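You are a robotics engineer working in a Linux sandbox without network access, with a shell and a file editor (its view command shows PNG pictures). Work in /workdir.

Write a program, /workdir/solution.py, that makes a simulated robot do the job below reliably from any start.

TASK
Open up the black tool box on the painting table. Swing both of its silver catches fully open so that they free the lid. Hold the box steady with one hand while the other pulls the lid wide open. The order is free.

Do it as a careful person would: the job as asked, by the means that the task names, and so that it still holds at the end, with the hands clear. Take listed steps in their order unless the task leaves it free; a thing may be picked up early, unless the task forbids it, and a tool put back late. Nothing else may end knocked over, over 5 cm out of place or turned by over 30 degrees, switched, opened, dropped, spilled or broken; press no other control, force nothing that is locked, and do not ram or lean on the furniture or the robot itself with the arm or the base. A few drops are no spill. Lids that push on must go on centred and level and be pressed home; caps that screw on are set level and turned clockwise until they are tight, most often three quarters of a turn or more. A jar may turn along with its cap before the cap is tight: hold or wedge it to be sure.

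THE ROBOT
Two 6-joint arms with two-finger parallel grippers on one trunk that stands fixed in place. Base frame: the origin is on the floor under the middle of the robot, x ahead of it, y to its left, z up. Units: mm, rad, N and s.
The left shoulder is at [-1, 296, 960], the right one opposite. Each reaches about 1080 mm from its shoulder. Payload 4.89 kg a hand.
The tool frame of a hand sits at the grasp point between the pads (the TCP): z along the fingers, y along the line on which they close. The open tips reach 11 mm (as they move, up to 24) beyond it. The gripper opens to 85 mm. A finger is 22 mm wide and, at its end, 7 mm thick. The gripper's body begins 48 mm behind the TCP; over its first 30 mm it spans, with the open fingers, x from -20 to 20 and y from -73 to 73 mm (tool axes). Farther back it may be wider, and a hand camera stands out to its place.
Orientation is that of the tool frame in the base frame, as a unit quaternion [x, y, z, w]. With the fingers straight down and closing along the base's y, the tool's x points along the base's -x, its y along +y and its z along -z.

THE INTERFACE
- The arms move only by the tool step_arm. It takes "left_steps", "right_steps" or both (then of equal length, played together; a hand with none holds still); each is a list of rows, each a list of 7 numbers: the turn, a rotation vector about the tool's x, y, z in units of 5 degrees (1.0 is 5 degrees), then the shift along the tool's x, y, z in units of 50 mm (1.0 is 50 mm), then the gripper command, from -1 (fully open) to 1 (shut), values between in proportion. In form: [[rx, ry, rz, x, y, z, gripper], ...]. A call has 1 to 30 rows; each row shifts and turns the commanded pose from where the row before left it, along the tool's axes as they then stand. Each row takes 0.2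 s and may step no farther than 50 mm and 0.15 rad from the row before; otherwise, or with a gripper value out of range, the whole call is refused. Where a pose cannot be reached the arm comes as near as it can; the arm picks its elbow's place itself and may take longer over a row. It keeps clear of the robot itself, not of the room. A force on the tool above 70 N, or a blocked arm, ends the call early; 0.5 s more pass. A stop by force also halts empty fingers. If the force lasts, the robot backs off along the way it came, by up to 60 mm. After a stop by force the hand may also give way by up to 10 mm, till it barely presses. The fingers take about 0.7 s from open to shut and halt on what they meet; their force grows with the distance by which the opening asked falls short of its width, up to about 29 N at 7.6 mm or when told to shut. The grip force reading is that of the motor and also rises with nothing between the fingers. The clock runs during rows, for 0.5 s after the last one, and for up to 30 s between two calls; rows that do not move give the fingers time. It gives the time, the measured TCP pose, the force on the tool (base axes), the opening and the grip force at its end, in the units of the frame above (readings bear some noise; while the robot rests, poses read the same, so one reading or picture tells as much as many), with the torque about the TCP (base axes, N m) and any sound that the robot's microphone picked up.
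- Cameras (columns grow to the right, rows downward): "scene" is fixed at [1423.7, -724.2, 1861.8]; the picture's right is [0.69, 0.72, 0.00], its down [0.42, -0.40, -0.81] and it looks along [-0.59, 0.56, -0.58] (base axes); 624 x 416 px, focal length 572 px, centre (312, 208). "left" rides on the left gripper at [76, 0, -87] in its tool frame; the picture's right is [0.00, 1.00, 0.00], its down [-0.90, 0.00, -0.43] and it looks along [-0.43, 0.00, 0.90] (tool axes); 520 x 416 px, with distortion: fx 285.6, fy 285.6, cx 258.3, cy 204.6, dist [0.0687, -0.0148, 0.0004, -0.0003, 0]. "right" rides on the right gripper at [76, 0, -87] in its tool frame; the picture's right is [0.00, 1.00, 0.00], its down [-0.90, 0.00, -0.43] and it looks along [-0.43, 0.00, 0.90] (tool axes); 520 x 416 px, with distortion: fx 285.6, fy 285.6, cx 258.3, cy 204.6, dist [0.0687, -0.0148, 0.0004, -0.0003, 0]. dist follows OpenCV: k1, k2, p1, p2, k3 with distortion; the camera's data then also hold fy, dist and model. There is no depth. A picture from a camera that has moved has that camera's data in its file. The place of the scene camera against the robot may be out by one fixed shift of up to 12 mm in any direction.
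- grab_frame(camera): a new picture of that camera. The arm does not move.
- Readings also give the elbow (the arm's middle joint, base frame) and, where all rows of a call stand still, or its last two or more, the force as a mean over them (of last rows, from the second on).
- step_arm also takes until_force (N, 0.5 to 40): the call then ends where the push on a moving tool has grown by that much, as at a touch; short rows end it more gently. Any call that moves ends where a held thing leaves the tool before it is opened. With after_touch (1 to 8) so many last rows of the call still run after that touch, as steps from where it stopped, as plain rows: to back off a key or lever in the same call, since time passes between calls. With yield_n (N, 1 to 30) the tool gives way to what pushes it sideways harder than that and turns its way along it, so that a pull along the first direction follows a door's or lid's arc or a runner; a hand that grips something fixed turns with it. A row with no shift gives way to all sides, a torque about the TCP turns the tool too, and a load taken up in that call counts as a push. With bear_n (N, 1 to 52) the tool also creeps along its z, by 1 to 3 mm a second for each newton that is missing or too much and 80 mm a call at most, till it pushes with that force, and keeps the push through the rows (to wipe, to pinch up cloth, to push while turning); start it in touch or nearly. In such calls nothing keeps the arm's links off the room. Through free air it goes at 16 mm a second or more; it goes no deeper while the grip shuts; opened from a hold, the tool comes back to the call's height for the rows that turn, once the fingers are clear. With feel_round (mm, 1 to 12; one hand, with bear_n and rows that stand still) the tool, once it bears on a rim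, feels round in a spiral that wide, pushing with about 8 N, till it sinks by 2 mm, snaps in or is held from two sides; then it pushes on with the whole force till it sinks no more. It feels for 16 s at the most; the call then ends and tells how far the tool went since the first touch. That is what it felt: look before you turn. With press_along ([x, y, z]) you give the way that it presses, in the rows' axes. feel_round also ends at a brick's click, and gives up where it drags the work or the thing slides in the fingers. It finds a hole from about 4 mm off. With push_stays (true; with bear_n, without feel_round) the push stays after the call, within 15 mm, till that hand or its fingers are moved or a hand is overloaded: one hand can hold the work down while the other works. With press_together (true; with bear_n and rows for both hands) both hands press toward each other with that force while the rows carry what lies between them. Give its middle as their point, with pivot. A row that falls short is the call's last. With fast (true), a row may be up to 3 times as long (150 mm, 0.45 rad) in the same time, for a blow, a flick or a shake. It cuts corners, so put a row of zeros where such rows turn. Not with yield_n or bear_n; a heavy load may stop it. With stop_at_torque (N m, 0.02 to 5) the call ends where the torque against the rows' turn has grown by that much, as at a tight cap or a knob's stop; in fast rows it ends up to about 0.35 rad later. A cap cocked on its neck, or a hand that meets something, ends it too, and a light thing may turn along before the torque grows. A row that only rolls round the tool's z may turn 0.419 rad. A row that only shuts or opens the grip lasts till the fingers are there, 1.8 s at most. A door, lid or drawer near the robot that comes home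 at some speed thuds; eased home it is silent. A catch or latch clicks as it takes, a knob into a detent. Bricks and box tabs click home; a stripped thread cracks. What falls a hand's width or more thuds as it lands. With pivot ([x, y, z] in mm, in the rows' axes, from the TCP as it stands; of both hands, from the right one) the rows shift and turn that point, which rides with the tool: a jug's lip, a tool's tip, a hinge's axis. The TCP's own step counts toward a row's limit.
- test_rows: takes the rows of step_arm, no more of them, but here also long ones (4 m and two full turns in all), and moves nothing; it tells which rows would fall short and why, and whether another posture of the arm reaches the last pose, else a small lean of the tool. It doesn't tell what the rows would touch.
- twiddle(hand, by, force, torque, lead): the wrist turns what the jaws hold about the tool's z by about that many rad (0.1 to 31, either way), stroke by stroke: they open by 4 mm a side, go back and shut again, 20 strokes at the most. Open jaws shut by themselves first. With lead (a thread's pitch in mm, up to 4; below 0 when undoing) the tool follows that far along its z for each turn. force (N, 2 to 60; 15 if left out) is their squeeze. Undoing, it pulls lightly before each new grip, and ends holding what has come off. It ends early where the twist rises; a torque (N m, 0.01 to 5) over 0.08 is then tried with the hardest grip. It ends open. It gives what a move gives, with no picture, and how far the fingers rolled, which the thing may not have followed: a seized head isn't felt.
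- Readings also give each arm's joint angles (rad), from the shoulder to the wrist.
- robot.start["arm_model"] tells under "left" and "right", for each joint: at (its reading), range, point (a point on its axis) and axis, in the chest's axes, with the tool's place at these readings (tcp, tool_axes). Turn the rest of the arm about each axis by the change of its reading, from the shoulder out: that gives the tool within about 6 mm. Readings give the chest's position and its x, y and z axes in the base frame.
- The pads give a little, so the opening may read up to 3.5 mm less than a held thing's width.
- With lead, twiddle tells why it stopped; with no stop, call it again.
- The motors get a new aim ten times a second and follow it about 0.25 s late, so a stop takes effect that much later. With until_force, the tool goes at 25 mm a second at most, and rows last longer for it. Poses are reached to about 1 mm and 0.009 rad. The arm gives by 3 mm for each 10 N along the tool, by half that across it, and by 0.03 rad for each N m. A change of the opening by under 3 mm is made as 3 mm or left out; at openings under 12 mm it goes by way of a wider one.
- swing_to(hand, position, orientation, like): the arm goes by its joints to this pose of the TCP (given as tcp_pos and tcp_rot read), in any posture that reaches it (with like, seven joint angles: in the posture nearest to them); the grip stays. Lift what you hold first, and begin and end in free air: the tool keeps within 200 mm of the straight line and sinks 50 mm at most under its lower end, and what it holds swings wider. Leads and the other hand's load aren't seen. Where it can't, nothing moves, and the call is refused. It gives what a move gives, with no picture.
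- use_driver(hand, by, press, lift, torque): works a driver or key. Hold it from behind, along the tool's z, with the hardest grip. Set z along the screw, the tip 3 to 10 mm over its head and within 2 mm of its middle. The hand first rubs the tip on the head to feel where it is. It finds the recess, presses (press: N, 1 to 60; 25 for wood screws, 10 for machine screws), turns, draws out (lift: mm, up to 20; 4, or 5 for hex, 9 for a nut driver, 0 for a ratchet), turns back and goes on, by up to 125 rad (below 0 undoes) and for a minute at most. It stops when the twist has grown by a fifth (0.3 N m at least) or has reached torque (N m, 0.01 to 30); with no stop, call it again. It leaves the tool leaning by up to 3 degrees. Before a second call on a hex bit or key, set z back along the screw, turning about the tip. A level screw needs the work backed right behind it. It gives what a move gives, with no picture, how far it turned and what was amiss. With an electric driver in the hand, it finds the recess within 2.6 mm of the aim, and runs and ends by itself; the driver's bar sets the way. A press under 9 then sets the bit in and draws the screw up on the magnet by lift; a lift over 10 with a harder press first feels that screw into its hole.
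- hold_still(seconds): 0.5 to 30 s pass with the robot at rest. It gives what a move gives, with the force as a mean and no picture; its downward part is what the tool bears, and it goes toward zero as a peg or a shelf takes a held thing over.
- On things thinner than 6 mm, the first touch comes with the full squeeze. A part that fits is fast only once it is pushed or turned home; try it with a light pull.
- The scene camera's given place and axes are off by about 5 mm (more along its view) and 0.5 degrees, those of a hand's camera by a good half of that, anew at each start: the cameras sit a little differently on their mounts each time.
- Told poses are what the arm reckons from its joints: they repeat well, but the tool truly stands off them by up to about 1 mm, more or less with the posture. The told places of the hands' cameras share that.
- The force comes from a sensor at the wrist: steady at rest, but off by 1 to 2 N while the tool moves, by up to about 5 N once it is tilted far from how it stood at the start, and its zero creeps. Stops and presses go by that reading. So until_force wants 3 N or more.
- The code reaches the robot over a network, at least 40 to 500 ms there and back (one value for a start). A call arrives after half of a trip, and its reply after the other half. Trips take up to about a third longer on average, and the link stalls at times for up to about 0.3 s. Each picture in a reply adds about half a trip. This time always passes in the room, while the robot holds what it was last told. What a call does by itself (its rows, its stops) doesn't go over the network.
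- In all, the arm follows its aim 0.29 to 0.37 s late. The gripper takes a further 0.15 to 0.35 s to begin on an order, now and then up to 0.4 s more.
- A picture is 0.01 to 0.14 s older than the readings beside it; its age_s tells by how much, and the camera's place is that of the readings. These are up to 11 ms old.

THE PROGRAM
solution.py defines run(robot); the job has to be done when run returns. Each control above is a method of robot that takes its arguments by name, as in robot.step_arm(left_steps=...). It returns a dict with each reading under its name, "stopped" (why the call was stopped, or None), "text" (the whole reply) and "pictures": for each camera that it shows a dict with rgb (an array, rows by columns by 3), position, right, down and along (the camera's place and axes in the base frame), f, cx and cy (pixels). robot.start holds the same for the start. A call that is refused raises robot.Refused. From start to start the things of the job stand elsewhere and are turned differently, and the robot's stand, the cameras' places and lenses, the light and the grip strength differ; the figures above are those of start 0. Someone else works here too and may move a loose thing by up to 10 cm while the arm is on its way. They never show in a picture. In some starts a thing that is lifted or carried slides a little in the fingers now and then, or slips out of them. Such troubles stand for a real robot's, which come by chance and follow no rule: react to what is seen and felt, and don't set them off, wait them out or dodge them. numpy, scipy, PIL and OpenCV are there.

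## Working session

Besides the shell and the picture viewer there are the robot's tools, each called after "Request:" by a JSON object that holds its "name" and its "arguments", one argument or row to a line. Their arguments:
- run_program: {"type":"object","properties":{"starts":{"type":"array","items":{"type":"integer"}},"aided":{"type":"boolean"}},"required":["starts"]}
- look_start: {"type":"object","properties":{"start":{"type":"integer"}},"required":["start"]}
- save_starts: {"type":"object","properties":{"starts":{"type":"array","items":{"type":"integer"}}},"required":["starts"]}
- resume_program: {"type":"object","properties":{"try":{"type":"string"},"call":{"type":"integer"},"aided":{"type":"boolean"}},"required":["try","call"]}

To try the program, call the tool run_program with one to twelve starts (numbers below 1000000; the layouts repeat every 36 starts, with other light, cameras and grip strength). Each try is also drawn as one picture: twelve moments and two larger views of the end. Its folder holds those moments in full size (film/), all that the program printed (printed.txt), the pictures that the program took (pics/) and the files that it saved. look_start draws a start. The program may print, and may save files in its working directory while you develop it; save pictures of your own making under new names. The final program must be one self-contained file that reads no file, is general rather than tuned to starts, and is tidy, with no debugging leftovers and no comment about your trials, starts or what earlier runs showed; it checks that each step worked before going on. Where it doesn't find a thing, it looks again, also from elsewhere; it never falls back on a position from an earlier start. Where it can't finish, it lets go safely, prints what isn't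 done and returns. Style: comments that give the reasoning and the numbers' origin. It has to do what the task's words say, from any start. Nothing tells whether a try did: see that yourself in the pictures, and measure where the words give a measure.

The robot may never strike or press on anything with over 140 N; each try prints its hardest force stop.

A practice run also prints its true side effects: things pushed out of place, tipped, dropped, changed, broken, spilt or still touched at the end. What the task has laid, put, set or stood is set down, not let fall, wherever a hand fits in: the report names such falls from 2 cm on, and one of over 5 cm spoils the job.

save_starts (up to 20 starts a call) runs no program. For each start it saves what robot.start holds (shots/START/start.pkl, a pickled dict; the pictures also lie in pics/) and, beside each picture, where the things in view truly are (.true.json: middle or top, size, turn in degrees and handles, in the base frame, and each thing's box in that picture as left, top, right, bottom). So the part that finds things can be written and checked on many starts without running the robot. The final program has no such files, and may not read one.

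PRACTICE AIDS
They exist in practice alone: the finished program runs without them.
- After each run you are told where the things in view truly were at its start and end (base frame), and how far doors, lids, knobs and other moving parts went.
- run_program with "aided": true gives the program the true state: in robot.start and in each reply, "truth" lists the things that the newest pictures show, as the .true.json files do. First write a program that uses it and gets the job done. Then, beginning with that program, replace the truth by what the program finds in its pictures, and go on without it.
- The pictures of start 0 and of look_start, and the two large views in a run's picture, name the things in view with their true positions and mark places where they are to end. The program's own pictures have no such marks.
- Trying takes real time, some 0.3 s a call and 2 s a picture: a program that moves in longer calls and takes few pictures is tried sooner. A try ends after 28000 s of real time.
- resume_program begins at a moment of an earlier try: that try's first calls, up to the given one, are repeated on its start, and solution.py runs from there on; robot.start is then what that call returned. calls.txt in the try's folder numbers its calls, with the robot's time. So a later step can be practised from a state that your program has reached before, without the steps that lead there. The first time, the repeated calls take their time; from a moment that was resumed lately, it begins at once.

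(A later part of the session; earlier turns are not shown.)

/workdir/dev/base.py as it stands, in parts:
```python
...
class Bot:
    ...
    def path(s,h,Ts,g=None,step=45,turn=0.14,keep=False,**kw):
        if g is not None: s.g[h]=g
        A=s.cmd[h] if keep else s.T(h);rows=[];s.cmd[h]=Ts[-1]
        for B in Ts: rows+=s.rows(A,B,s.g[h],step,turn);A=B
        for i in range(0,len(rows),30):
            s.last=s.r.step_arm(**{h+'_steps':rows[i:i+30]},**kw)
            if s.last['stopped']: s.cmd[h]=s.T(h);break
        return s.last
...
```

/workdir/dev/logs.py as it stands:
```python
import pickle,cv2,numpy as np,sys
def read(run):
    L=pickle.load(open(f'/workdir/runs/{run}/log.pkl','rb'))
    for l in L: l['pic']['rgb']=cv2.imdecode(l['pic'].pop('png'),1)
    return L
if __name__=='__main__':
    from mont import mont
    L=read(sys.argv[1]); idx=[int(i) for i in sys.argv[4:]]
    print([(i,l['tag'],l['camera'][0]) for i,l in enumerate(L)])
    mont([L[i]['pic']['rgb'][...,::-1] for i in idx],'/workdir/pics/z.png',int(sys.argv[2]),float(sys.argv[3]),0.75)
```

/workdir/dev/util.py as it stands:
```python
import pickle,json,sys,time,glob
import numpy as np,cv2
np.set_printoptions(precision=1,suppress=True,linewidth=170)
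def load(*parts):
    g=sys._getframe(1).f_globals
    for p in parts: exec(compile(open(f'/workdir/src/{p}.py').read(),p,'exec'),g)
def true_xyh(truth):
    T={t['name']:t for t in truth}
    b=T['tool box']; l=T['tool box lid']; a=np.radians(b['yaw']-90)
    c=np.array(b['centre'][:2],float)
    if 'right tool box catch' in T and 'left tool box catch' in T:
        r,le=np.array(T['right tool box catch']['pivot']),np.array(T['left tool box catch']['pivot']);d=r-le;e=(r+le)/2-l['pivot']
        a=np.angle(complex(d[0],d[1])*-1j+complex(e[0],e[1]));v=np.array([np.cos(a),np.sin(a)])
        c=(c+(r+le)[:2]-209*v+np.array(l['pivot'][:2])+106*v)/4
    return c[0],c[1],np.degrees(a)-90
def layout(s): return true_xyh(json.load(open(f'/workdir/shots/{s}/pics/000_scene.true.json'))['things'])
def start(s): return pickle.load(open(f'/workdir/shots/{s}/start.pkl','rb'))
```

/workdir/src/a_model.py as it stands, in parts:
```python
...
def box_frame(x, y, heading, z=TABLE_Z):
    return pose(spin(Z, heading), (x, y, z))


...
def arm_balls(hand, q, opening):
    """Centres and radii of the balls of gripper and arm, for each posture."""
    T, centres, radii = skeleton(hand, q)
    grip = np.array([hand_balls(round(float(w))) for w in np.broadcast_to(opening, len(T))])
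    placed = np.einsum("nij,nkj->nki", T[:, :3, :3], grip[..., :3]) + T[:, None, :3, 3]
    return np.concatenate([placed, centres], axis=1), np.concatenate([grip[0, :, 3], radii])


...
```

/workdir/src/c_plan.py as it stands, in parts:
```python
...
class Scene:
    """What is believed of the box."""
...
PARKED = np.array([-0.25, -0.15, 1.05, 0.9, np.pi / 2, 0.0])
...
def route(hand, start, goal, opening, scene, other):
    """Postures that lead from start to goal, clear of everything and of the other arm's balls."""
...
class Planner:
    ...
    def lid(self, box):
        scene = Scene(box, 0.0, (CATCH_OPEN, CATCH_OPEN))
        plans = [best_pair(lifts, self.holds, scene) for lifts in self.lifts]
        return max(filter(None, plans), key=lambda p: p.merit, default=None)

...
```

Request:
{"name": "run_program", "arguments": {
  "starts": [73,74,75,76,77,80,82,83,86,88,89,95],
  "aided": true
}}

```text
start 73: the program crashed; ended at 472 s after 169 calls; force stops 0; side effects: none; picture: runs/026_start73/film.png
truly, at the start (base frame, mm): left tool box catch middle [951.0, -313.0, 1046.0], turned to 0.0 degrees (shut 0.0, open 70.0); right tool box catch middle [973.0, -56.0, 1046.0], turned to 0.0 degrees (shut 0.0, open 70.0); tool box middle [850.0, -175.0, 961.0], turned 85.0 degrees; tool box lid middle [853.0, -175.0, 1086.0], turned to -0.0 degrees (shut 0.0, open 105.0)
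truly, at the end (base frame, mm): left tool box catch middle [976.0, -318.0, 1014.0], turned to 70.0 degrees (shut 0.0, open 70.0); right tool box catch middle [997.0, -62.0, 1014.0], turned to 70.0 degrees (shut 0.0, open 70.0); tool box middle [844.0, -178.0, 962.0], turned 85.0 degrees; tool box lid middle [669.0, -164.0, 1139.0], turned to 105.0 degrees (shut 0.0, open 105.0); sanding block middle [1160.0, -270.0, 895.0], turned 90.0 degrees
truly, parts that move: left tool box catch turns from 0 (shut) to 70 (open) degrees: 0 at the start, 0 to 70 on the way, 70 at the end; right tool box catch turns from 0 (shut) to 70 (open) degrees: 0 at the start, 0 to 70 on the way, 70 at the end; tool box lid turns from 0 (shut) to 105 (open) degrees: -0 at the start, -0 to 105 on the way, 105 at the end
l press -3.3 F[2 -3 42] w0; r tab -2.0 F[2 0 26] w0; r snap 8.1 F[0 8 23] w0; r freed 0.7 F[-1 12 8] w0; r stop -0.2 F[2 -4 16] w0
l press -0.8 F[-1 2 41] w0; r tab -2.1 F[2 1 27] w0; r snap 8.0 F[0 9 21] w0; r freed -2.5 F[2 11 7] w0; r stop -5.4 F[1 -1 17] w0
slide by [141.7   0. ]
slide off by [ 2. -0.]
lid 4.1 right [-0.8 -0.1 -0.6] holder [-230.   -5.] [ 0.7  0.6 -0.3] [-0.7  0.7 -0. ] 31
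r engaged F[2 -3 -4] w22; l brace F[0 1 0] w0; r ajar -9.2 F[3  0 -13] w22; l ajar F[-2 -1 0] w0; l rim 4.8 F[1 3 20] w0
r leg F[1 -1 -12] w22; l 104 F[1 4 20] w0
r leg F[-1 -5 -8] w22; l 104 F[1 3 20] w0
  ! 292.5 ['left hand out of reach, approached as far as the arm can: row 5 (row 5: joint 3 at its end (1 is at the shoulder); short by 9.0 mm and 0.052 rad)']
lid: the left arm didn't arrive
survey off by [ 4.8 -0. ]
lid 4.1 right [-0.8 -0.1 -0.6] holder [-230.   -5.] [ 0.7  0.6 -0.3] [-0.7  0.7 -0. ] 31
lid: the jaws missed the handle
lid 4.1 right [-0.8 -0.1 -0.6] holder [-230.   -5.] [ 0.7  0.6 -0.3] [-0.7  0.7 -0. ] 31
lid: the jaws missed the handle
  ! 471.7 ['left hand out of reach, approached as far as the arm can: row 3 (row 3: joint 3 at its end (1 is at the shoulder); short by 15.0 mm and 0.052 rad)']
Traceback (most recent call last):
  File "solution.py", line 1085, in persist
    step()
    ~~~~^^
  File "solution.py", line 1040, in open_lid
    self.take_handle(hand, lift)
    ~~~~~~~~~~~~~~~~^^^^^^^^^^^^
  File "solution.py", line 904, in take_handle
    raise Setback("the jaws missed the handle")
<run_path>.Setback: the jaws missed the handle

During handling of the above exception, another exception occurred:

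Traceback (most recent call last):
  File "solution.py", line 1099, in run
    job.persist("lid", job.open_lid)
    ~~~~~~~~~~~^^^^^^^^^^^^^^^^^^^^^
  File "solution.py", line 1089, in persist
    self.draw_back()
    ~~~~~~~~~~~~~~^^
  File "solution.py", line 897, in draw_back
    self.arms.park(self.scene)
    ~~~~~~~~~~~~~~^^^^^^^^^^^^
  File "solution.py", line 759, in park
    self.travel(hand, PARKED, self.opening[hand], scene)
    ~~~~~~~~~~~^^^^^^^^^^^^^^^^^^^^^^^^^^^^^^^^^^^^^^^^^
  File "solution.py", line 753, in travel
    raise Setback(f"the {hand} arm didn't arrive")
<run_path>.Setback: the left arm didn't arrive

start 74: the program ran to its end; ended at 287 s after 114 calls; force stops 0; side effects: none; picture: runs/026_start74/film.png
truly, at the start (base frame, mm): left tool box catch middle [966.0, -40.0, 1046.0], turned to 0.0 degrees (shut 0.0, open 70.0); right tool box catch middle [792.0, 150.0, 1046.0], turned to 0.0 degrees (shut 0.0, open 70.0); tool box middle [796.0, -21.0, 961.0], turned 132.0 degrees; tool box lid middle [798.0, -19.0, 1086.0], turned to -0.0 degrees (shut 0.0, open 105.0)
truly, at the end (base frame, mm): left tool box catch middle [990.0, -18.0, 1014.0], turned to 70.0 degrees (shut 0.0, open 70.0); right tool box catch middle [815.0, 171.0, 1014.0], turned to 70.0 degrees (shut 0.0, open 70.0); tool box middle [797.0, -21.0, 962.0], turned 133.0 degrees; tool box lid middle [669.0, -140.0, 1139.0], turned to 105.0 degrees (shut 0.0, open 105.0)
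truly, parts that move: left tool box catch turns from 0 (shut) to 70 (open) degrees: 0 at the start, 0 to 70 on the way, 70 at the end; right tool box catch turns from 0 (shut) to 70 (open) degrees: 0 at the start, 0 to 70 on the way, 70 at the end; tool box lid turns from 0 (shut) to 105 (open) degrees: -0 at the start, -0 to 105 on the way, 105 at the end
r press -1.5 F[2 4 42] w0; l tab -1.8 F[-2 1 27] w0; l snap 4.7 F[2 6 25] w0; l freed 5.7 F[2 8 9] w0; l stop -4.4 F[-2 -1 16] w0
slide by [59.2  0. ]
slide off by [ 1.5 -0.1]
r press -1.5 F[1 5 42] w0; l tab -1.3 F[6 5 26] w0; l snap 4.1 F[6 9 24] w0; l freed 3.3 F[5 10 10] w0; l stop -4.3 F[2 1 16] w0
slide by [57.7  0.1]
slide off by [3.5 0.3]
lid 6.4 right [ 0.8  0.  -0.6] holder [-230.   72.] [ 1.   0.  -0.3] [0.3 0.  1. ] 14
r engaged F[0 3 0] w22; l brace F[1 1 2] w0; r ajar -7.0 F[-4 3 -7] w22; l ajar F[0 2 1] w0; l rim -0.9 F[2 4 22] w0
r leg F[-1 4 -5] w22; l 104 F[2 3 19] w0
r leg F[0 -1 -2] w22; l 104 F[2 4 19] w0
home [1.1 0.3]

start 75: the program ran to its end; ended at 257 s after 85 calls; force stops 0; side effects: none; picture: runs/026_start75/film.png
truly, at the start (base frame, mm): left tool box catch middle [696.0, 251.0, 1046.0], turned to 0.0 degrees (shut 0.0, open 70.0); right tool box catch middle [817.0, 23.0, 1046.0], turned to 0.0 degrees (shut 0.0, open 70.0); tool box middle [856.0, 190.0, 961.0], turned -62.0 degrees; tool box lid middle [853.0, 188.0, 1086.0], turned to -0.0 degrees (shut 0.0, open 105.0)
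truly, at the end (base frame, mm): left tool box catch middle [672.0, 237.0, 1014.0], turned to 70.0 degrees (shut 0.0, open 70.0); right tool box catch middle [796.0, 11.0, 1014.0], turned to 70.0 degrees (shut 0.0, open 70.0); tool box middle [860.0, 192.0, 962.0], turned -61.0 degrees; tool box lid middle [1013.0, 276.0, 1139.0], turned to 105.0 degrees (shut 0.0, open 105.0)
truly, parts that move: left tool box catch turns from 0 (shut) to 70 (open) degrees: 0 at the start, 0 to 70 on the way, 70 at the end; right tool box catch turns from 0 (shut) to 70 (open) degrees: 0 at the start, 0 to 70 on the way, 70 at the end; tool box lid turns from 0 (shut) to 105 (open) degrees: -0 at the start, -0 to 105 on the way, 105 at the end; hot-air gun switch turns from 0 (shut) to 50 (open) degrees: -0 at the start, -0 to -0 on the way, -0 at the end
l press -4.2 F[-2 -2 42] w0; r tab -2.3 F[-3 2 27] w0; r snap 6.8 F[-2 9 23] w0; r freed 1.2 F[0 10 9] w0; r stop 3.2 F[-1 0 15] w0
l press -0.8 F[-3 2 42] w0; r tab -2.8 F[0 0 26] w0; r snap 8.9 F[-2 9 24] w0; r freed -0.9 F[-1 11 9] w0; r stop 3.0 F[0 0 16] w0
lid 7.1 left (-5, (12, 0, 15), 180) holder [-195.  100.] [ 0.5 -0.8 -0.3] [-0.9 -0.5  0. ] 12
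l engaged F[-1 -1 1] w84; r brace F[-1 2 0] w0; l ajar -2.8 F[0 0 -2] w84; r ajar F[0 1 0] w0; r rim 5.6 F[-1 -4 20] w0
l leg F[-2 -3 4] w14; r 104 F[-1 -4 20] w0
l leg F[0 -2 6] w11; r 104 F[-1 -4 20] w0
home [4.3 0.5]

start 76: the program ran to its end; ended at 241 s after 89 calls; force stops 0; side effects: none; picture: runs/026_start76/film.png
truly, at the start (base frame, mm): left tool box catch middle [891.0, 83.0, 1046.0], turned to 0.0 degrees (shut 0.0, open 70.0); right tool box catch middle [633.0, 78.0, 1046.0], turned to 0.0 degrees (shut 0.0, open 70.0); tool box middle [764.0, -32.0, 961.0], turned -179.0 degrees; tool box lid middle [764.0, -29.0, 1086.0], turned to -0.0 degrees (shut 0.0, open 105.0)
truly, at the end (base frame, mm): left tool box catch middle [893.0, 115.0, 1014.0], turned to 70.0 degrees (shut 0.0, open 70.0); right tool box catch middle [635.0, 109.0, 1014.0], turned to 70.0 degrees (shut 0.0, open 70.0); tool box middle [767.0, -31.0, 962.0], turned -179.0 degrees; tool box lid middle [772.0, -206.0, 1139.0], turned to 105.0 degrees (shut 0.0, open 105.0)
truly, parts that move: left tool box catch turns from 0 (shut) to 70 (open) degrees: 0 at the start, 0 to 70 on the way, 70 at the end; right tool box catch turns from 0 (shut) to 70 (open) degrees: 0 at the start, 0 to 70 on the way, 70 at the end; tool box lid turns from 0 (shut) to 105 (open) degrees: -0 at the start, -0 to 105 on the way, 105 at the end
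r press -0.8 F[-2 -1 43] w0; l tab -2.0 F[0 2 26] w0; l snap 8.0 F[-2 10 23] w0; l freed -0.6 F[-1 11 8] w0; l stop -5.7 F[-1 2 16] w0
r press -0.5 F[2 0 42] w0; l tab -2.7 F[1 0 26] w0; l snap 10.1 F[0 11 21] w0; l freed -2.8 F[-2 12 8] w0; l stop 2.7 F[0 2 15] w0
lid 6.7 left (20, (12, -8, 15), 0) holder [-230.   72.] [ 1.   0.  -0.3] [-0.3 -0.  -1. ] 14
l engaged F[0 3 0] w84; r brace F[-2 2 0] w0; l ajar -2.4 F[0 3 -3] w84; r ajar F[-2 2 0] w0; r rim -1.6 F[3 4 20] w0
l leg F[4 7 5] w13; r 104 F[4 4 20] w0
l leg F[3 2 6] w12; r 104 F[4 5 20] w0
home [3.6 0.2]

start 77: the program ran to its end; ended at 276 s after 100 calls; force stops 0; side effects: none; picture: runs/026_start77/film.png
truly, at the start (base frame, mm): left tool box catch middle [905.0, 295.0, 1046.0], turned to 0.0 degrees (shut 0.0, open 70.0); right tool box catch middle [662.0, 381.0, 1046.0], turned to 0.0 degrees (shut 0.0, open 70.0); tool box middle [746.0, 232.0, 961.0], turned 160.0 degrees; tool box lid middle [747.0, 235.0, 1086.0], turned to -0.0 degrees (shut 0.0, open 105.0)
truly, at the end (base frame, mm): left tool box catch middle [899.0, 340.0, 1014.0], turned to 70.0 degrees (shut 0.0, open 70.0); right tool box catch middle [647.0, 393.0, 1014.0], turned to 70.0 degrees (shut 0.0, open 70.0); tool box middle [743.0, 226.0, 962.0], turned 168.0 degrees; tool box lid middle [707.0, 55.0, 1139.0], turned to 105.0 degrees (shut 0.0, open 105.0)
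truly, parts that move: left tool box catch turns from 0 (shut) to 70 (open) degrees: 0 at the start, 0 to 70 on the way, 70 at the end; right tool box catch turns from 0 (shut) to 70 (open) degrees: 0 at the start, 0 to 70 on the way, 70 at the end; tool box lid turns from 0 (shut) to 105 (open) degrees: -0 at the start, -0 to 105 on the way, 105 at the end; hot-air gun switch turns from 0 (shut) to 50 (open) degrees: -0 at the start, -0 to -0 on the way, -0 at the end
r press -0.9 F[4 0 41] w0; l tab -0.5 F[-2 1 25] w0; l snap 5.0 F[-1 6 26] w0; l freed 8.3 F[0 7 8] w0; l stop -3.2 F[-3 -1 16] w0
r press -1.3 F[6 6 41] w0; l tab -2.3 F[2 2 26] w0; l snap 7.2 F[2 9 22] w0; l freed -2.8 F[2 9 7] w0; l stop -5.9 F[-1 0 16] w0
slide by [0.5 7.1]
slide off by [ 2.2 -0.1]
lid 6.3 right [ 0.9  0.  -0.5] holder [-195.  100.] [ 0.2 -0.9 -0.3] [ 0.1 -0.3  1. ] 12
r engaged F[-1 -3 1] w22; l brace F[0 8 -2] w0; r ajar -5.0 F[1 1 -4] w22; l ajar F[1 -1 -2] w0; l rim -1.3 F[0 -2 19] w0
r leg F[6 -1 -2] w22; l 104 F[0 -2 19] w0
r leg F[4 -5 3] w22; l 104 F[0 -1 22] w0
home [6.5 7.4]

start 80: the program ran to its end; ended at 233 s after 87 calls; force stops 0; side effects: none; picture: runs/026_start80/film.png
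truly, at the start (base frame, mm): left tool box catch middle [767.0, 38.0, 1046.0], turned to 0.0 degrees (shut 0.0, open 70.0); right tool box catch middle [617.0, -171.0, 1046.0], turned to 0.0 degrees (shut 0.0, open 70.0); tool box middle [784.0, -132.0, 961.0], turned -126.0 degrees; tool box lid middle [781.0, -130.0, 1086.0], turned to -0.0 degrees (shut 0.0, open 105.0)
truly, at the end (base frame, mm): left tool box catch middle [747.0, 54.0, 1014.0], turned to 70.0 degrees (shut 0.0, open 70.0); right tool box catch middle [596.0, -155.0, 1014.0], turned to 70.0 degrees (shut 0.0, open 70.0); tool box middle [787.0, -135.0, 962.0], turned -126.0 degrees; tool box lid middle [929.0, -238.0, 1139.0], turned to 105.0 degrees (shut 0.0, open 105.0)
truly, parts that move: left tool box catch turns from 0 (shut) to 70 (open) degrees: 0 at the start, 0 to 70 on the way, 70 at the end; right tool box catch turns from 0 (shut) to 70 (open) degrees: 0 at the start, 0 to 70 on the way, 70 at the end; tool box lid turns from 0 (shut) to 105 (open) degrees: -0 at the start, -0 to 105 on the way, 105 at the end
r press -0.9 F[0 -1 42] w0; l tab -3.0 F[-1 -2 25] w0; l snap 7.7 F[1 5 24] w0; l freed 1.4 F[1 5 9] w0; l stop -6.3 F[1 -2 16] w0
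r press -1.3 F[2 -1 42] w0; l tab -3.4 F[2 5 27] w0; l snap 5.2 F[1 10 24] w0; l freed 0.9 F[-1 13 9] w0; l stop -7.3 F[1 3 16] w0
lid 6.5 right (20, (12, 0, 15), 0) holder [195. 100.] [-0.2 -0.9 -0.4] [-0.1 -0.4  0.9] 12
r engaged F[-5 5 2] w84; l brace F[1 -1 1] w0; r ajar -3.1 F[-3 8 -1] w84; l ajar F[1 -1 1] w0; l rim -1.7 F[2 -5 19] w0
r leg F[-6 10 5] w13; l 104 F[1 -6 20] w0
r leg F[-10  7  4] w12; l 104 F[2 -6 20] w0
home [ 4.1 -0.4]

start 82: the program ran to its end; ended at 227 s after 87 calls; force stops 0; side effects: none; picture: runs/026_start82/film.png
truly, at the start (base frame, mm): left tool box catch middle [563.0, 51.0, 1046.0], turned to 0.0 degrees (shut 0.0, open 70.0); right tool box catch middle [721.0, -153.0, 1046.0], turned to 0.0 degrees (shut 0.0, open 70.0); tool box middle [731.0, 18.0, 961.0], turned -52.0 degrees; tool box lid middle [728.0, 16.0, 1086.0], turned to -0.0 degrees (shut 0.0, open 105.0)
truly, at the end (base frame, mm): left tool box catch middle [543.0, 36.0, 1014.0], turned to 70.0 degrees (shut 0.0, open 70.0); right tool box catch middle [698.0, -170.0, 1014.0], turned to 70.0 degrees (shut 0.0, open 70.0); tool box middle [735.0, 20.0, 962.0], turned -53.0 degrees; tool box lid middle [875.0, 125.0, 1139.0], turned to 105.0 degrees (shut 0.0, open 105.0)
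truly, parts that move: left tool box catch turns from 0 (shut) to 70 (open) degrees: 0 at the start, 0 to 70 on the way, 70 at the end; right tool box catch turns from 0 (shut) to 70 (open) degrees: 0 at the start, 0 to 70 on the way, 70 at the end; tool box lid turns from 0 (shut) to 105 (open) degrees: -0 at the start, -0 to 105 on the way, 105 at the end
l press -0.8 F[-1 -2 43] w0; r tab 0.1 F[-1 2 25] w0; r snap 3.2 F[2 5 27] w0; r freed 9.4 F[2 11 12] w0; r stop -3.2 F[-1 -1 16] w0
l press -0.4 F[2 2 41] w0; r tab -1.8 F[0 2 27] w0; r snap 5.0 F[-1 7 22] w0; r freed 1.6 F[-2 9 9] w0; r stop -5.5 F[-1 1 15] w0
lid 7.8 right (0, (4, -8, 15), 180) holder [195. 100.] [-0.5 -0.8 -0.3] [ 0.1  0.2 -1. ] 12
r engaged F[-2 2 -2] w84; l brace F[1 2 0] w0; r ajar -3.1 F[-1 1 -5] w84; l ajar F[0 1 1] w0; l rim -0.8 F[-2 -2 20] w0
r leg F[-4 2 1] w13; l 104 F[-2 -3 20] w0
r leg F[-8 0 7] w11; l 104 F[-1 -2 20] w0
home [ 4.6 -0.8]

start 83: the program ran to its end; ended at 300 s after 116 calls; force stops 0; side effects: none; picture: runs/026_start83/film.png
truly, at the start (base frame, mm): left tool box catch middle [745.0, -64.0, 1046.0], turned to 0.0 degrees (shut 0.0, open 70.0); right tool box catch middle [992.0, 10.0, 1046.0], turned to 0.0 degrees (shut 0.0, open 70.0); tool box middle [836.0, 81.0, 961.0], turned 17.0 degrees; tool box lid middle [837.0, 78.0, 1086.0], turned to -0.0 degrees (shut 0.0, open 105.0)
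truly, at the end (base frame, mm): left tool box catch middle [748.0, -89.0, 1014.0], turned to 70.0 degrees (shut 0.0, open 70.0); right tool box catch middle [995.0, -16.0, 1014.0], turned to 70.0 degrees (shut 0.0, open 70.0); tool box middle [831.0, 85.0, 962.0], turned 17.0 degrees; tool box lid middle [781.0, 253.0, 1139.0], turned to 105.0 degrees (shut 0.0, open 105.0)
truly, parts that move: left tool box catch turns from 0 (shut) to 70 (open) degrees: 0 at the start, 0 to 70 on the way, 70 at the end; right tool box catch turns from 0 (shut) to 70 (open) degrees: 0 at the start, 0 to 70 on the way, 70 at the end; tool box lid turns from 0 (shut) to 105 (open) degrees: -0 at the start, -0 to 105 on the way, 105 at the end; hot-air gun switch turns from 0 (shut) to 50 (open) degrees: -0 at the start, -0 to -0 on the way, -0 at the end
slide by [45.4 -0. ]
slide off by [ 2.  -0.2]
l press -0.2 F[-4 3 42] w0; r tab -1.5 F[-4 0 26] w0; r snap 6.4 F[-2 7 22] w0; r freed 2.3 F[-1 10 10] w0; r stop -4.6 F[-1 -2 16] w0
l press -0.3 F[-1 -1 41] w0; r tab -2.1 F[0 0 26] w0; r snap 7.9 F[1 8 22] w0; r freed 0.1 F[0 9 8] w0; r stop -6.6 F[3 -1 17] w0
slide by [43.6  0.1]
slide off by [3.1 0. ]
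lid 6.6 left [-0.6 -0.1 -0.8] holder [195. 100.] [ 0.  -0.8 -0.6] [ 0.  -0.6  0.8] 16
l engaged F[-2 -1 2] w22; r brace F[2 6 0] w0; l ajar -7.1 F[0 3 -5] w22; r ajar F[1 0 1] w0; r rim -0.7 F[2 -5 20] w0
l leg F[2 4 -2] w22; r 104 F[1 -7 21] w0
l leg F[3 -5 9] w22; r 104 F[0 -6 20] w0
home [ 6.9 -0.2]

start 86: the program ran to its end; ended at 295 s after 113 calls; force stops 0; side effects: none; picture: runs/026_start86/film.png
truly, at the start (base frame, mm): left tool box catch middle [909.0, -55.0, 1046.0], turned to 0.0 degrees (shut 0.0, open 70.0); right tool box catch middle [894.0, 202.0, 1046.0], turned to 0.0 degrees (shut 0.0, open 70.0); tool box middle [789.0, 67.0, 961.0], turned 93.0 degrees; tool box lid middle [792.0, 67.0, 1086.0], turned to -0.0 degrees (shut 0.0, open 105.0)
truly, at the end (base frame, mm): left tool box catch middle [938.0, -58.0, 1014.0], turned to 70.0 degrees (shut 0.0, open 70.0); right tool box catch middle [924.0, 200.0, 1014.0], turned to 70.0 degrees (shut 0.0, open 70.0); tool box middle [788.0, 63.0, 962.0], turned 93.0 degrees; tool box lid middle [613.0, 53.0, 1139.0], turned to 105.0 degrees (shut 0.0, open 105.0)
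truly, parts that move: left tool box catch turns from 0 (shut) to 70 (open) degrees: 0 at the start, 0 to 70 on the way, 70 at the end; right tool box catch turns from 0 (shut) to 70 (open) degrees: 0 at the start, 0 to 70 on the way, 70 at the end; tool box lid turns from 0 (shut) to 105 (open) degrees: -0 at the start, -0 to 105 on the way, 105 at the end
slide by [92.  0.]
slide off by [ 2.7 -0.1]
r press -0.0 F[0 0 42] w0; l tab -1.7 F[0 0 26] w0; l snap 7.9 F[1 8 22] w0; l freed -3.3 F[0 8 7] w0; l stop -3.2 F[0 -3 16] w0
l press -0.9 F[-1 -3 42] w0; r tab -2.9 F[-3 1 26] w0; r snap 6.7 F[-3 7 22] w0; r freed -2.1 F[-4 5 7] w0; r stop -1.7 F[-1 0 16] w0
slide by [89.3  0.1]
slide off by [ 0.7 -0.2]
lid 5.2 right [-0.8 -0.1 -0.6] holder [-230.   -5.] [ 1.   0.  -0.3] [0.3 0.  1. ] 24
r engaged F[-5 0 2] w22; l brace F[0 4 2] w0; r ajar -6.6 F[-6 1 -4] w22; l ajar F[4 4 3] w0; l rim -1.2 F[4 3 20] w0
r leg F[-6 4 0] w22; l 104 F[4 3 20] w0
r leg F[-8 1 2] w22; l 104 F[4 3 19] w0
home [ 4.1 -0.4]

start 88: the program ran to its end; ended at 231 s after 86 calls; force stops 0; side effects: none; picture: runs/026_start88/film.png
truly, at the start (base frame, mm): left tool box catch middle [783.0, 218.0, 1046.0], turned to 0.0 degrees (shut 0.0, open 70.0); right tool box catch middle [603.0, 33.0, 1046.0], turned to 0.0 degrees (shut 0.0, open 70.0); tool box middle [774.0, 47.0, 961.0], turned -134.0 degrees; tool box lid middle [772.0, 49.0, 1086.0], turned to -0.0 degrees (shut 0.0, open 105.0)
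truly, at the end (base frame, mm): left tool box catch middle [759.0, 241.0, 1014.0], turned to 70.0 degrees (shut 0.0, open 70.0); right tool box catch middle [581.0, 54.0, 1014.0], turned to 70.0 degrees (shut 0.0, open 70.0); tool box middle [774.0, 49.0, 962.0], turned -133.0 degrees; tool box lid middle [901.0, -72.0, 1139.0], turned to 105.0 degrees (shut 0.0, open 105.0)
truly, parts that move: left tool box catch turns from 0 (shut) to 70 (open) degrees: 0 at the start, 0 to 70 on the way, 70 at the end; right tool box catch turns from 0 (shut) to 70 (open) degrees: 0 at the start, 0 to 70 on the way, 70 at the end; tool box lid turns from 0 (shut) to 105 (open) degrees: -0 at the start, -0 to 105 on the way, 105 at the end
r press -0.0 F[-2 -1 41] w0; l tab -2.4 F[-2 2 25] w0; l snap 4.6 F[-2 7 22] w0; l freed 1.8 F[-1 8 8] w0; l stop -5.8 F[-1 2 14] w0
r press -0.2 F[3 1 41] w0; l tab -0.6 F[0 1 25] w0; l snap 4.6 F[-1 5 26] w0; l freed 7.8 F[-1 11 11] w0; l stop -2.9 F[0 0 14] w0
lid 7.6 left (0, (4, -8, 15), 0) holder [-230.   72.] [ 0.9  0.2 -0.3] [0.3 0.1 1. ] 14
l engaged F[0 2 0] w83; r brace F[-5 2 0] w0; l ajar -3.9 F[-1 1 -4] w84; r ajar F[-8 3 1] w0; r rim -1.0 F[-2 1 19] w0
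l leg F[4 5 5] w12; r 104 F[-3 -2 19] w0
l leg F[4 2 2] w12; r 104 F[-3 2 19] w0
home [2.4 0.5]

start 89: the program ran to its end; ended at 218 s after 87 calls; force stops 1, the hardest at 70 N; side effects: none; picture: runs/026_start89/film.png
truly, at the start (base frame, mm): left tool box catch middle [935.0, 6.0, 1046.0], turned to 0.0 degrees (shut 0.0, open 70.0); right tool box catch middle [684.0, 62.0, 1046.0], turned to 0.0 degrees (shut 0.0, open 70.0); tool box middle [785.0, -76.0, 961.0], turned 167.0 degrees; tool box lid middle [786.0, -73.0, 1086.0], turned to -0.0 degrees (shut 0.0, open 105.0)
truly, at the end (base frame, mm): left tool box catch middle [933.0, 20.0, 1014.0], turned to 70.0 degrees (shut 0.0, open 70.0); right tool box catch middle [680.0, 67.0, 1014.0], turned to 70.0 degrees (shut 0.0, open 70.0); tool box middle [780.0, -97.0, 961.0], turned 169.0 degrees; tool box lid middle [748.0, -269.0, 1139.0], turned to 105.0 degrees (shut 0.0, open 105.0)
truly, parts that move: left tool box catch turns from 0 (shut) to 70 (open) degrees: 0 at the start, 0 to 70 on the way, 70 at the end; right tool box catch turns from 0 (shut) to 70 (open) degrees: 0 at the start, 0 to 70 on the way, 70 at the end; tool box lid turns from 0 (shut) to 105 (open) degrees: -0 at the start, -0 to 105 on the way, 105 at the end
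r press -0.6 F[-1 -1 43] w0; l tab -2.3 F[-1 0 26] w0; l snap 7.9 F[-3 8 23] w0; l freed 1.4 F[-2 8 8] w0; l stop -6.0 F[-2 -1 17] w0
r press -0.6 F[-3 -2 42] w0; l tab -0.6 F[0 1 26] w0; l snap 8.2 F[-3 9 22] w0; l freed -3.4 F[-2 8 8] w0; l stop -4.9 F[-2 -3 15] w0
lid 6.6 right [ 0.7 -0.1 -0.7] holder [-195.  100.] [ 0.  -0.8 -0.6] [ 0.  -0.6  0.8] 16
  ! 185.0 ['stops so far: 1, the hardest at 70 N', 'stopped in row 10 (left hand): the force on the tool passed its limit at 70 N (the readings are from after the stop); the commanded pose is now the me']
  ! 187.7 ['stops so far: 1, the hardest at 70 N']
r engaged F[1 0 -1] w22; l brace F[0 9 4] w0; r ajar -13.5 F[0  0 -14] w22; l ajar F[2 3 2] w0; l rim -0.4 F[-2 11 20] w0
  ! 191.8 ['stops so far: 1, the hardest at 70 N']
r leg F[4 -1 -5] w22; l 104 F[-1 11 17] w0
  ! 197.2 ['stops so far: 1, the hardest at 70 N']
r leg F[5 -16 18] w22; l 104 F[0 12 19] w0
  ! 199.1 ['stops so far: 1, the hardest at 70 N']
  ! 200.6 ['stops so far: 1, the hardest at 70 N']
  ! 203.9 ['stops so far: 1, the hardest at 70 N']
  ! 207.4 ['stops so far: 1, the hardest at 70 N']
  ! 217.6 ['stops so far: 1, the hardest at 70 N']
home [21.7  2. ]

start 95: the program ran to its end; ended at 244 s after 88 calls; force stops 0; side effects: none; picture: runs/026_start95/film.png
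truly, at the start (base frame, mm): left tool box catch middle [553.0, -107.0, 1046.0], turned to 0.0 degrees (shut 0.0, open 70.0); right tool box catch middle [552.0, -365.0, 1046.0], turned to 0.0 degrees (shut 0.0, open 70.0); tool box middle [665.0, -236.0, 961.0], turned -90.0 degrees; tool box lid middle [662.0, -236.0, 1086.0], turned to -0.0 degrees (shut 0.0, open 105.0)
truly, at the end (base frame, mm): left tool box catch middle [523.0, -105.0, 1014.0], turned to 70.0 degrees (shut 0.0, open 70.0); right tool box catch middle [523.0, -362.0, 1014.0], turned to 70.0 degrees (shut 0.0, open 70.0); tool box middle [667.0, -234.0, 962.0], turned -90.0 degrees; tool box lid middle [841.0, -234.0, 1139.0], turned to 105.0 degrees (shut 0.0, open 105.0)
truly, parts that move: left tool box catch turns from 0 (shut) to 70 (open) degrees: 0 at the start, 0 to 70 on the way, 70 at the end; right tool box catch turns from 0 (shut) to 70 (open) degrees: 0 at the start, 0 to 70 on the way, 70 at the end; tool box lid turns from 0 (shut) to 105 (open) degrees: -0 at the start, -0 to 105 on the way, 105 at the end
r press -0.7 F[1 2 42] w0; l tab -3.8 F[2 1 26] w0; l snap 6.0 F[4 7 20] w0; l freed -1.4 F[6 8 9] w0; l stop -4.8 F[2 0 15] w0
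r press -0.2 F[0 0 42] w0; l tab -3.6 F[0 0 25] w0; l snap 8.0 F[1 8 22] w0; l freed 0.8 F[2 8 9] w0; l stop 2.2 F[2 0 15] w0
lid 7.3 left (-25, (12, 0, 15), 0) holder [-230.   72.] [ 1.   0.  -0.3] [0.3 0.  1. ] 14
l engaged F[-1 0 2] w83; r brace F[-3 3 -3] w0; l ajar -1.8 F[1 1 0] w83; r ajar F[-7 4 -2] w0; r rim -1.1 F[-2 2 21] w0
l leg F[-1 -1 6] w14; r 104 F[-3 1 21] w0
l leg F[-4 -1 11] w11; r 104 F[-2 1 21] w0
home [ 2.6 -0.1]
```

View /workdir/runs/026_start89/film.png

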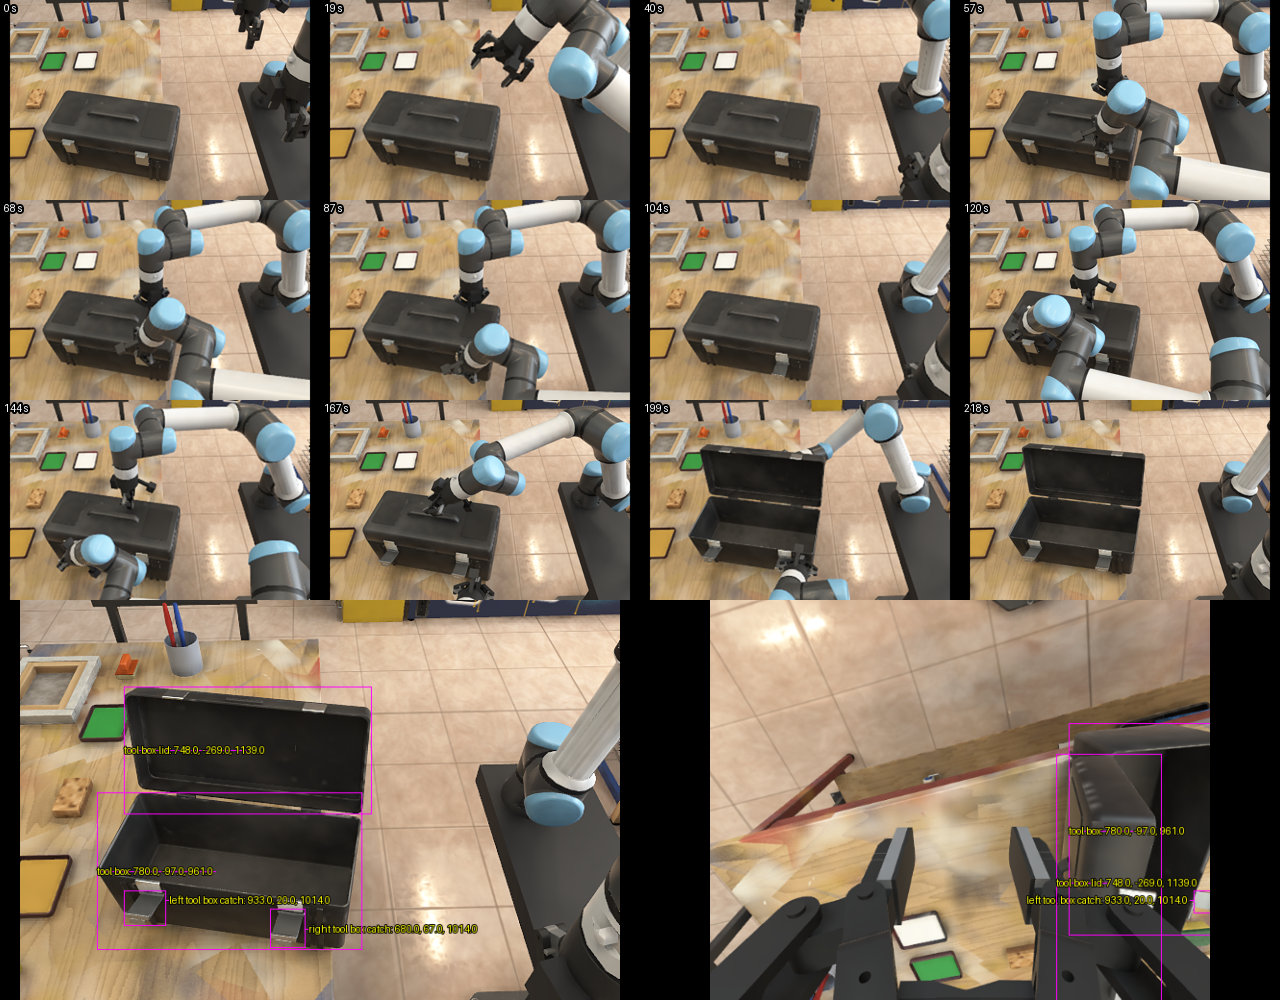

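```bash
cd /workdir && tail -22 runs/026_start89/calls.txt | tr '\n' ';'; ls runs/026_start89/film; python3 - <<'E'
import sys; sys.path.insert(0,'/workdir/dev')
from util import *
from logs import read
load('0_head','a_model','b_moves','c_plan','d_arms','e_views')
np.set_printoptions(precision=2)
print([j['range'] for j in start(0)['arm_model']['left']['joints']] if 'joints' in start(0)['arm_model']['left'] else start(0)['arm_model']['left'])
L=read('026_start73'); l=[l for l in L if l['tag']=='check']
for x in L: print(x['tag'],x['camera'],x['state'],np.delete(x['reading']['left_joint angles'],2)) if x['camera']=='scene' else 0
P=Planner()
l=[l for l in L if l['tag']=='check' and l['state'][2]<5][-1]
sc=Scene(box_frame(*l['xyh']),105,(70,70)); p=P.lid(sc.box); print(p.holder.q)
q=route('left',p.holder.q[-1],PARKED,0,sc,arm_balls('right',PARKED,46)); print(q[::3])
E
```

```text
66 162.1 s step_arm;67 166.5 s step_arm;68 166.6 s grab_frame;69 166.8 s grab_frame;70 166.9 s grab_frame;71 169.9 s step_arm;72 171.0 s step_arm;73 173.1 s step_arm;74 176.7 s step_arm;75 178.2 s step_arm;76 182.2 s step_arm;77 185.0 s step_arm;78 187.7 s step_arm;79 191.8 s step_arm;80 197.2 s step_arm;81 199.1 s step_arm;82 200.6 s step_arm;83 203.9 s step_arm;84 207.4 s step_arm;85 214.2 s step_arm;86 217.6 s step_arm;87 217.7 s grab_frame;00_0s.png
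01_19s.png
02_40s.png
03_57s.png
04_68s.png
05_87s.png
06_104s.png
07_120s.png
08_144s.png
09_167s.png
10_199s.png
11_218s.png
{'at': [0.46164, 0.02182, 0.0, 0.8683, 0.88785, 1.57062, 0.46181], 'range': [[-2.96706, 2.96706], [-1.65806, 1.95477], [0.0, 0.0], [0.03491, 2.86234], [-1.15192, 4.76475], [-2.96706, 2.96706], [-3.05433, 3.05433]], 'point': [[60.0, 420.0, 0.0], [-1.5, 296.4, 0.0], [-1.5, 296.4, 0.0], [65.2, 409.6, 424.9], [337.9, 273.9, 671.6], [281.3, 160.2, 671.6], [370.6, 115.7, 571.4]], 'axis': [[0.0, 0.0, -1.0], [0.4455, 0.8953, 0.0], [0.0, 0.0, 0.0], [0.4455, 0.8953, 0.0], [-0.4455, -0.8953, 0.0], [0.8953, -0.4455, -0.0022], [0.0021, -0.0008, 1.0]], 'slides': [False, False, False, False, False, False, False], 'tcp': [370.3, 115.8, 429.3], 'tool_axes': [[-1.0, 0.0, 0.0021], [0.0, 1.0, 0.0008], [-0.0021, 0.0008, -1.0]]}
start scene [0.0, 0.0, -0.0] [ 0.48 -0.01  0.99  0.98  1.57  0.48]
parked scene [0.0, 0.0, -0.0] [-0.25 -0.15  1.05  0.9   1.57 -0.  ]
check scene [0.0, 0.0, -0.0] [-0.25 -0.15  1.05  0.9   1.57 -0.  ]
slid scene [0.0, 0.0, -0.0] [-0.25 -0.15  1.05  0.9   1.57 -0.  ]
check scene [0.0, 0.0, -0.0] [ 0.34  0.52  0.9   1.54  1.15 -2.34]
check scene [0.0, 0.0, -0.0] [ 0.34  0.49  1.11  1.74  1.14 -2.34]
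check scene [0.0, 70.0, -0.0] [ 0.64  0.74  0.62  1.78  1.48 -0.21]
check scene [0.0, 70.0, -0.0] [ 0.64  0.69  0.86  2.    1.47 -0.21]
check scene [70.0, 70.0, -0.0] [-0.25 -0.15  1.05  0.9   1.57  0.  ]
slid scene [70.0, 70.0, -0.0] [-0.25 -0.15  1.05  0.9   1.57  0.  ]
check scene [70.0, 70.0, -0.0] [-0.06  0.8   1.45  3.35  0.65 -1.96]
parked scene [70.0, 70.0, 105.0] [-0.25 -0.15  1.05  0.9   1.57  0.  ]
check scene [70.0, 70.0, 105.0] [-0.05  0.79  1.47  3.36  0.66 -1.96]
parked scene [70.0, 70.0, 105.0] [-0.25 -0.15  1.05  0.9   1.57  0.  ]
check scene [70.0, 70.0, 105.0] [-0.05  0.79  1.46  3.36  0.65 -1.95]
[[-0.05  0.8   1.45  3.35  0.65 -1.96]
 [ 0.03  0.82  1.42  3.38  0.72 -1.9 ]
 [ 0.02  0.78  1.4   3.32  0.72 -1.91]
 [ 0.07  0.8   1.37  3.33  0.76 -1.88]
 [ 0.07  0.81  1.38  3.34  0.76 -1.88]
 [ 0.07  0.81  1.38  3.34  0.76 -1.88]
 [ 0.07  0.81  1.38  3.34  0.76 -1.88]
 [-0.05  0.74  1.42  3.26  0.66 -1.95]]
[[-0.05  0.74  1.42  3.26  0.66 -1.95]
 [-0.04  0.62  1.38  3.15  0.7  -1.89]
 [-0.03  0.51  1.35  3.04  0.74 -1.84]
 [-0.02  0.39  1.32  2.93  0.78 -1.78]
 [-0.01  0.27  1.28  2.82  0.82 -1.72]
 [-0.    0.15  1.25  2.7   0.86 -1.66]
 [ 0.01  0.04  1.21  2.59  0.9  -1.6 ]
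 [ 0.02 -0.08  1.18  2.48  0.94 -1.54]
 [ 0.03 -0.2   1.14  2.37  0.98 -1.48]
 [ 0.04 -0.31  1.11  2.26  1.02 -1.43]
 [ 0.04 -0.43  1.07  2.15  1.06 -1.37]
 [ 0.05 -0.55  1.04  2.04  1.1  -1.31]
 [ 0.06 -0.67  1.    1.93  1.14 -1.25]
 [ 0.07 -0.78  0.97  1.81  1.18 -1.19]
 [ 0.08 -0.9   0.94  1.7   1.22 -1.13]
 [ 0.07 -0.83  0.94  1.62  1.22 -1.08]
 [ 0.06 -0.73  0.94  1.5   1.2  -1.  ]
 [ 0.04 -0.63  0.94  1.38  1.19 -0.92]
 [ 0.03 -0.53  0.94  1.26  1.18 -0.84]
 [ 0.01 -0.43  0.94  1.14  1.17 -0.76]
 [ 0.   -0.33  0.94  1.02  1.16 -0.68]
 [-0.01 -0.23  0.94  0.9   1.14 -0.6 ]
 [-0.03 -0.13  0.94  0.78  1.13 -0.52]
 [-0.04 -0.03  0.94  0.67  1.12 -0.44]
 [-0.06  0.07  0.94  0.55  1.11 -0.36]
 [-0.08  0.08  0.95  0.54  1.14 -0.31]
 [-0.12  0.02  0.98  0.64  1.26 -0.23]
 [-0.17 -0.04  1.    0.74  1.38 -0.14]
 [-0.22 -0.11  1.03  0.83  1.49 -0.06]]
```

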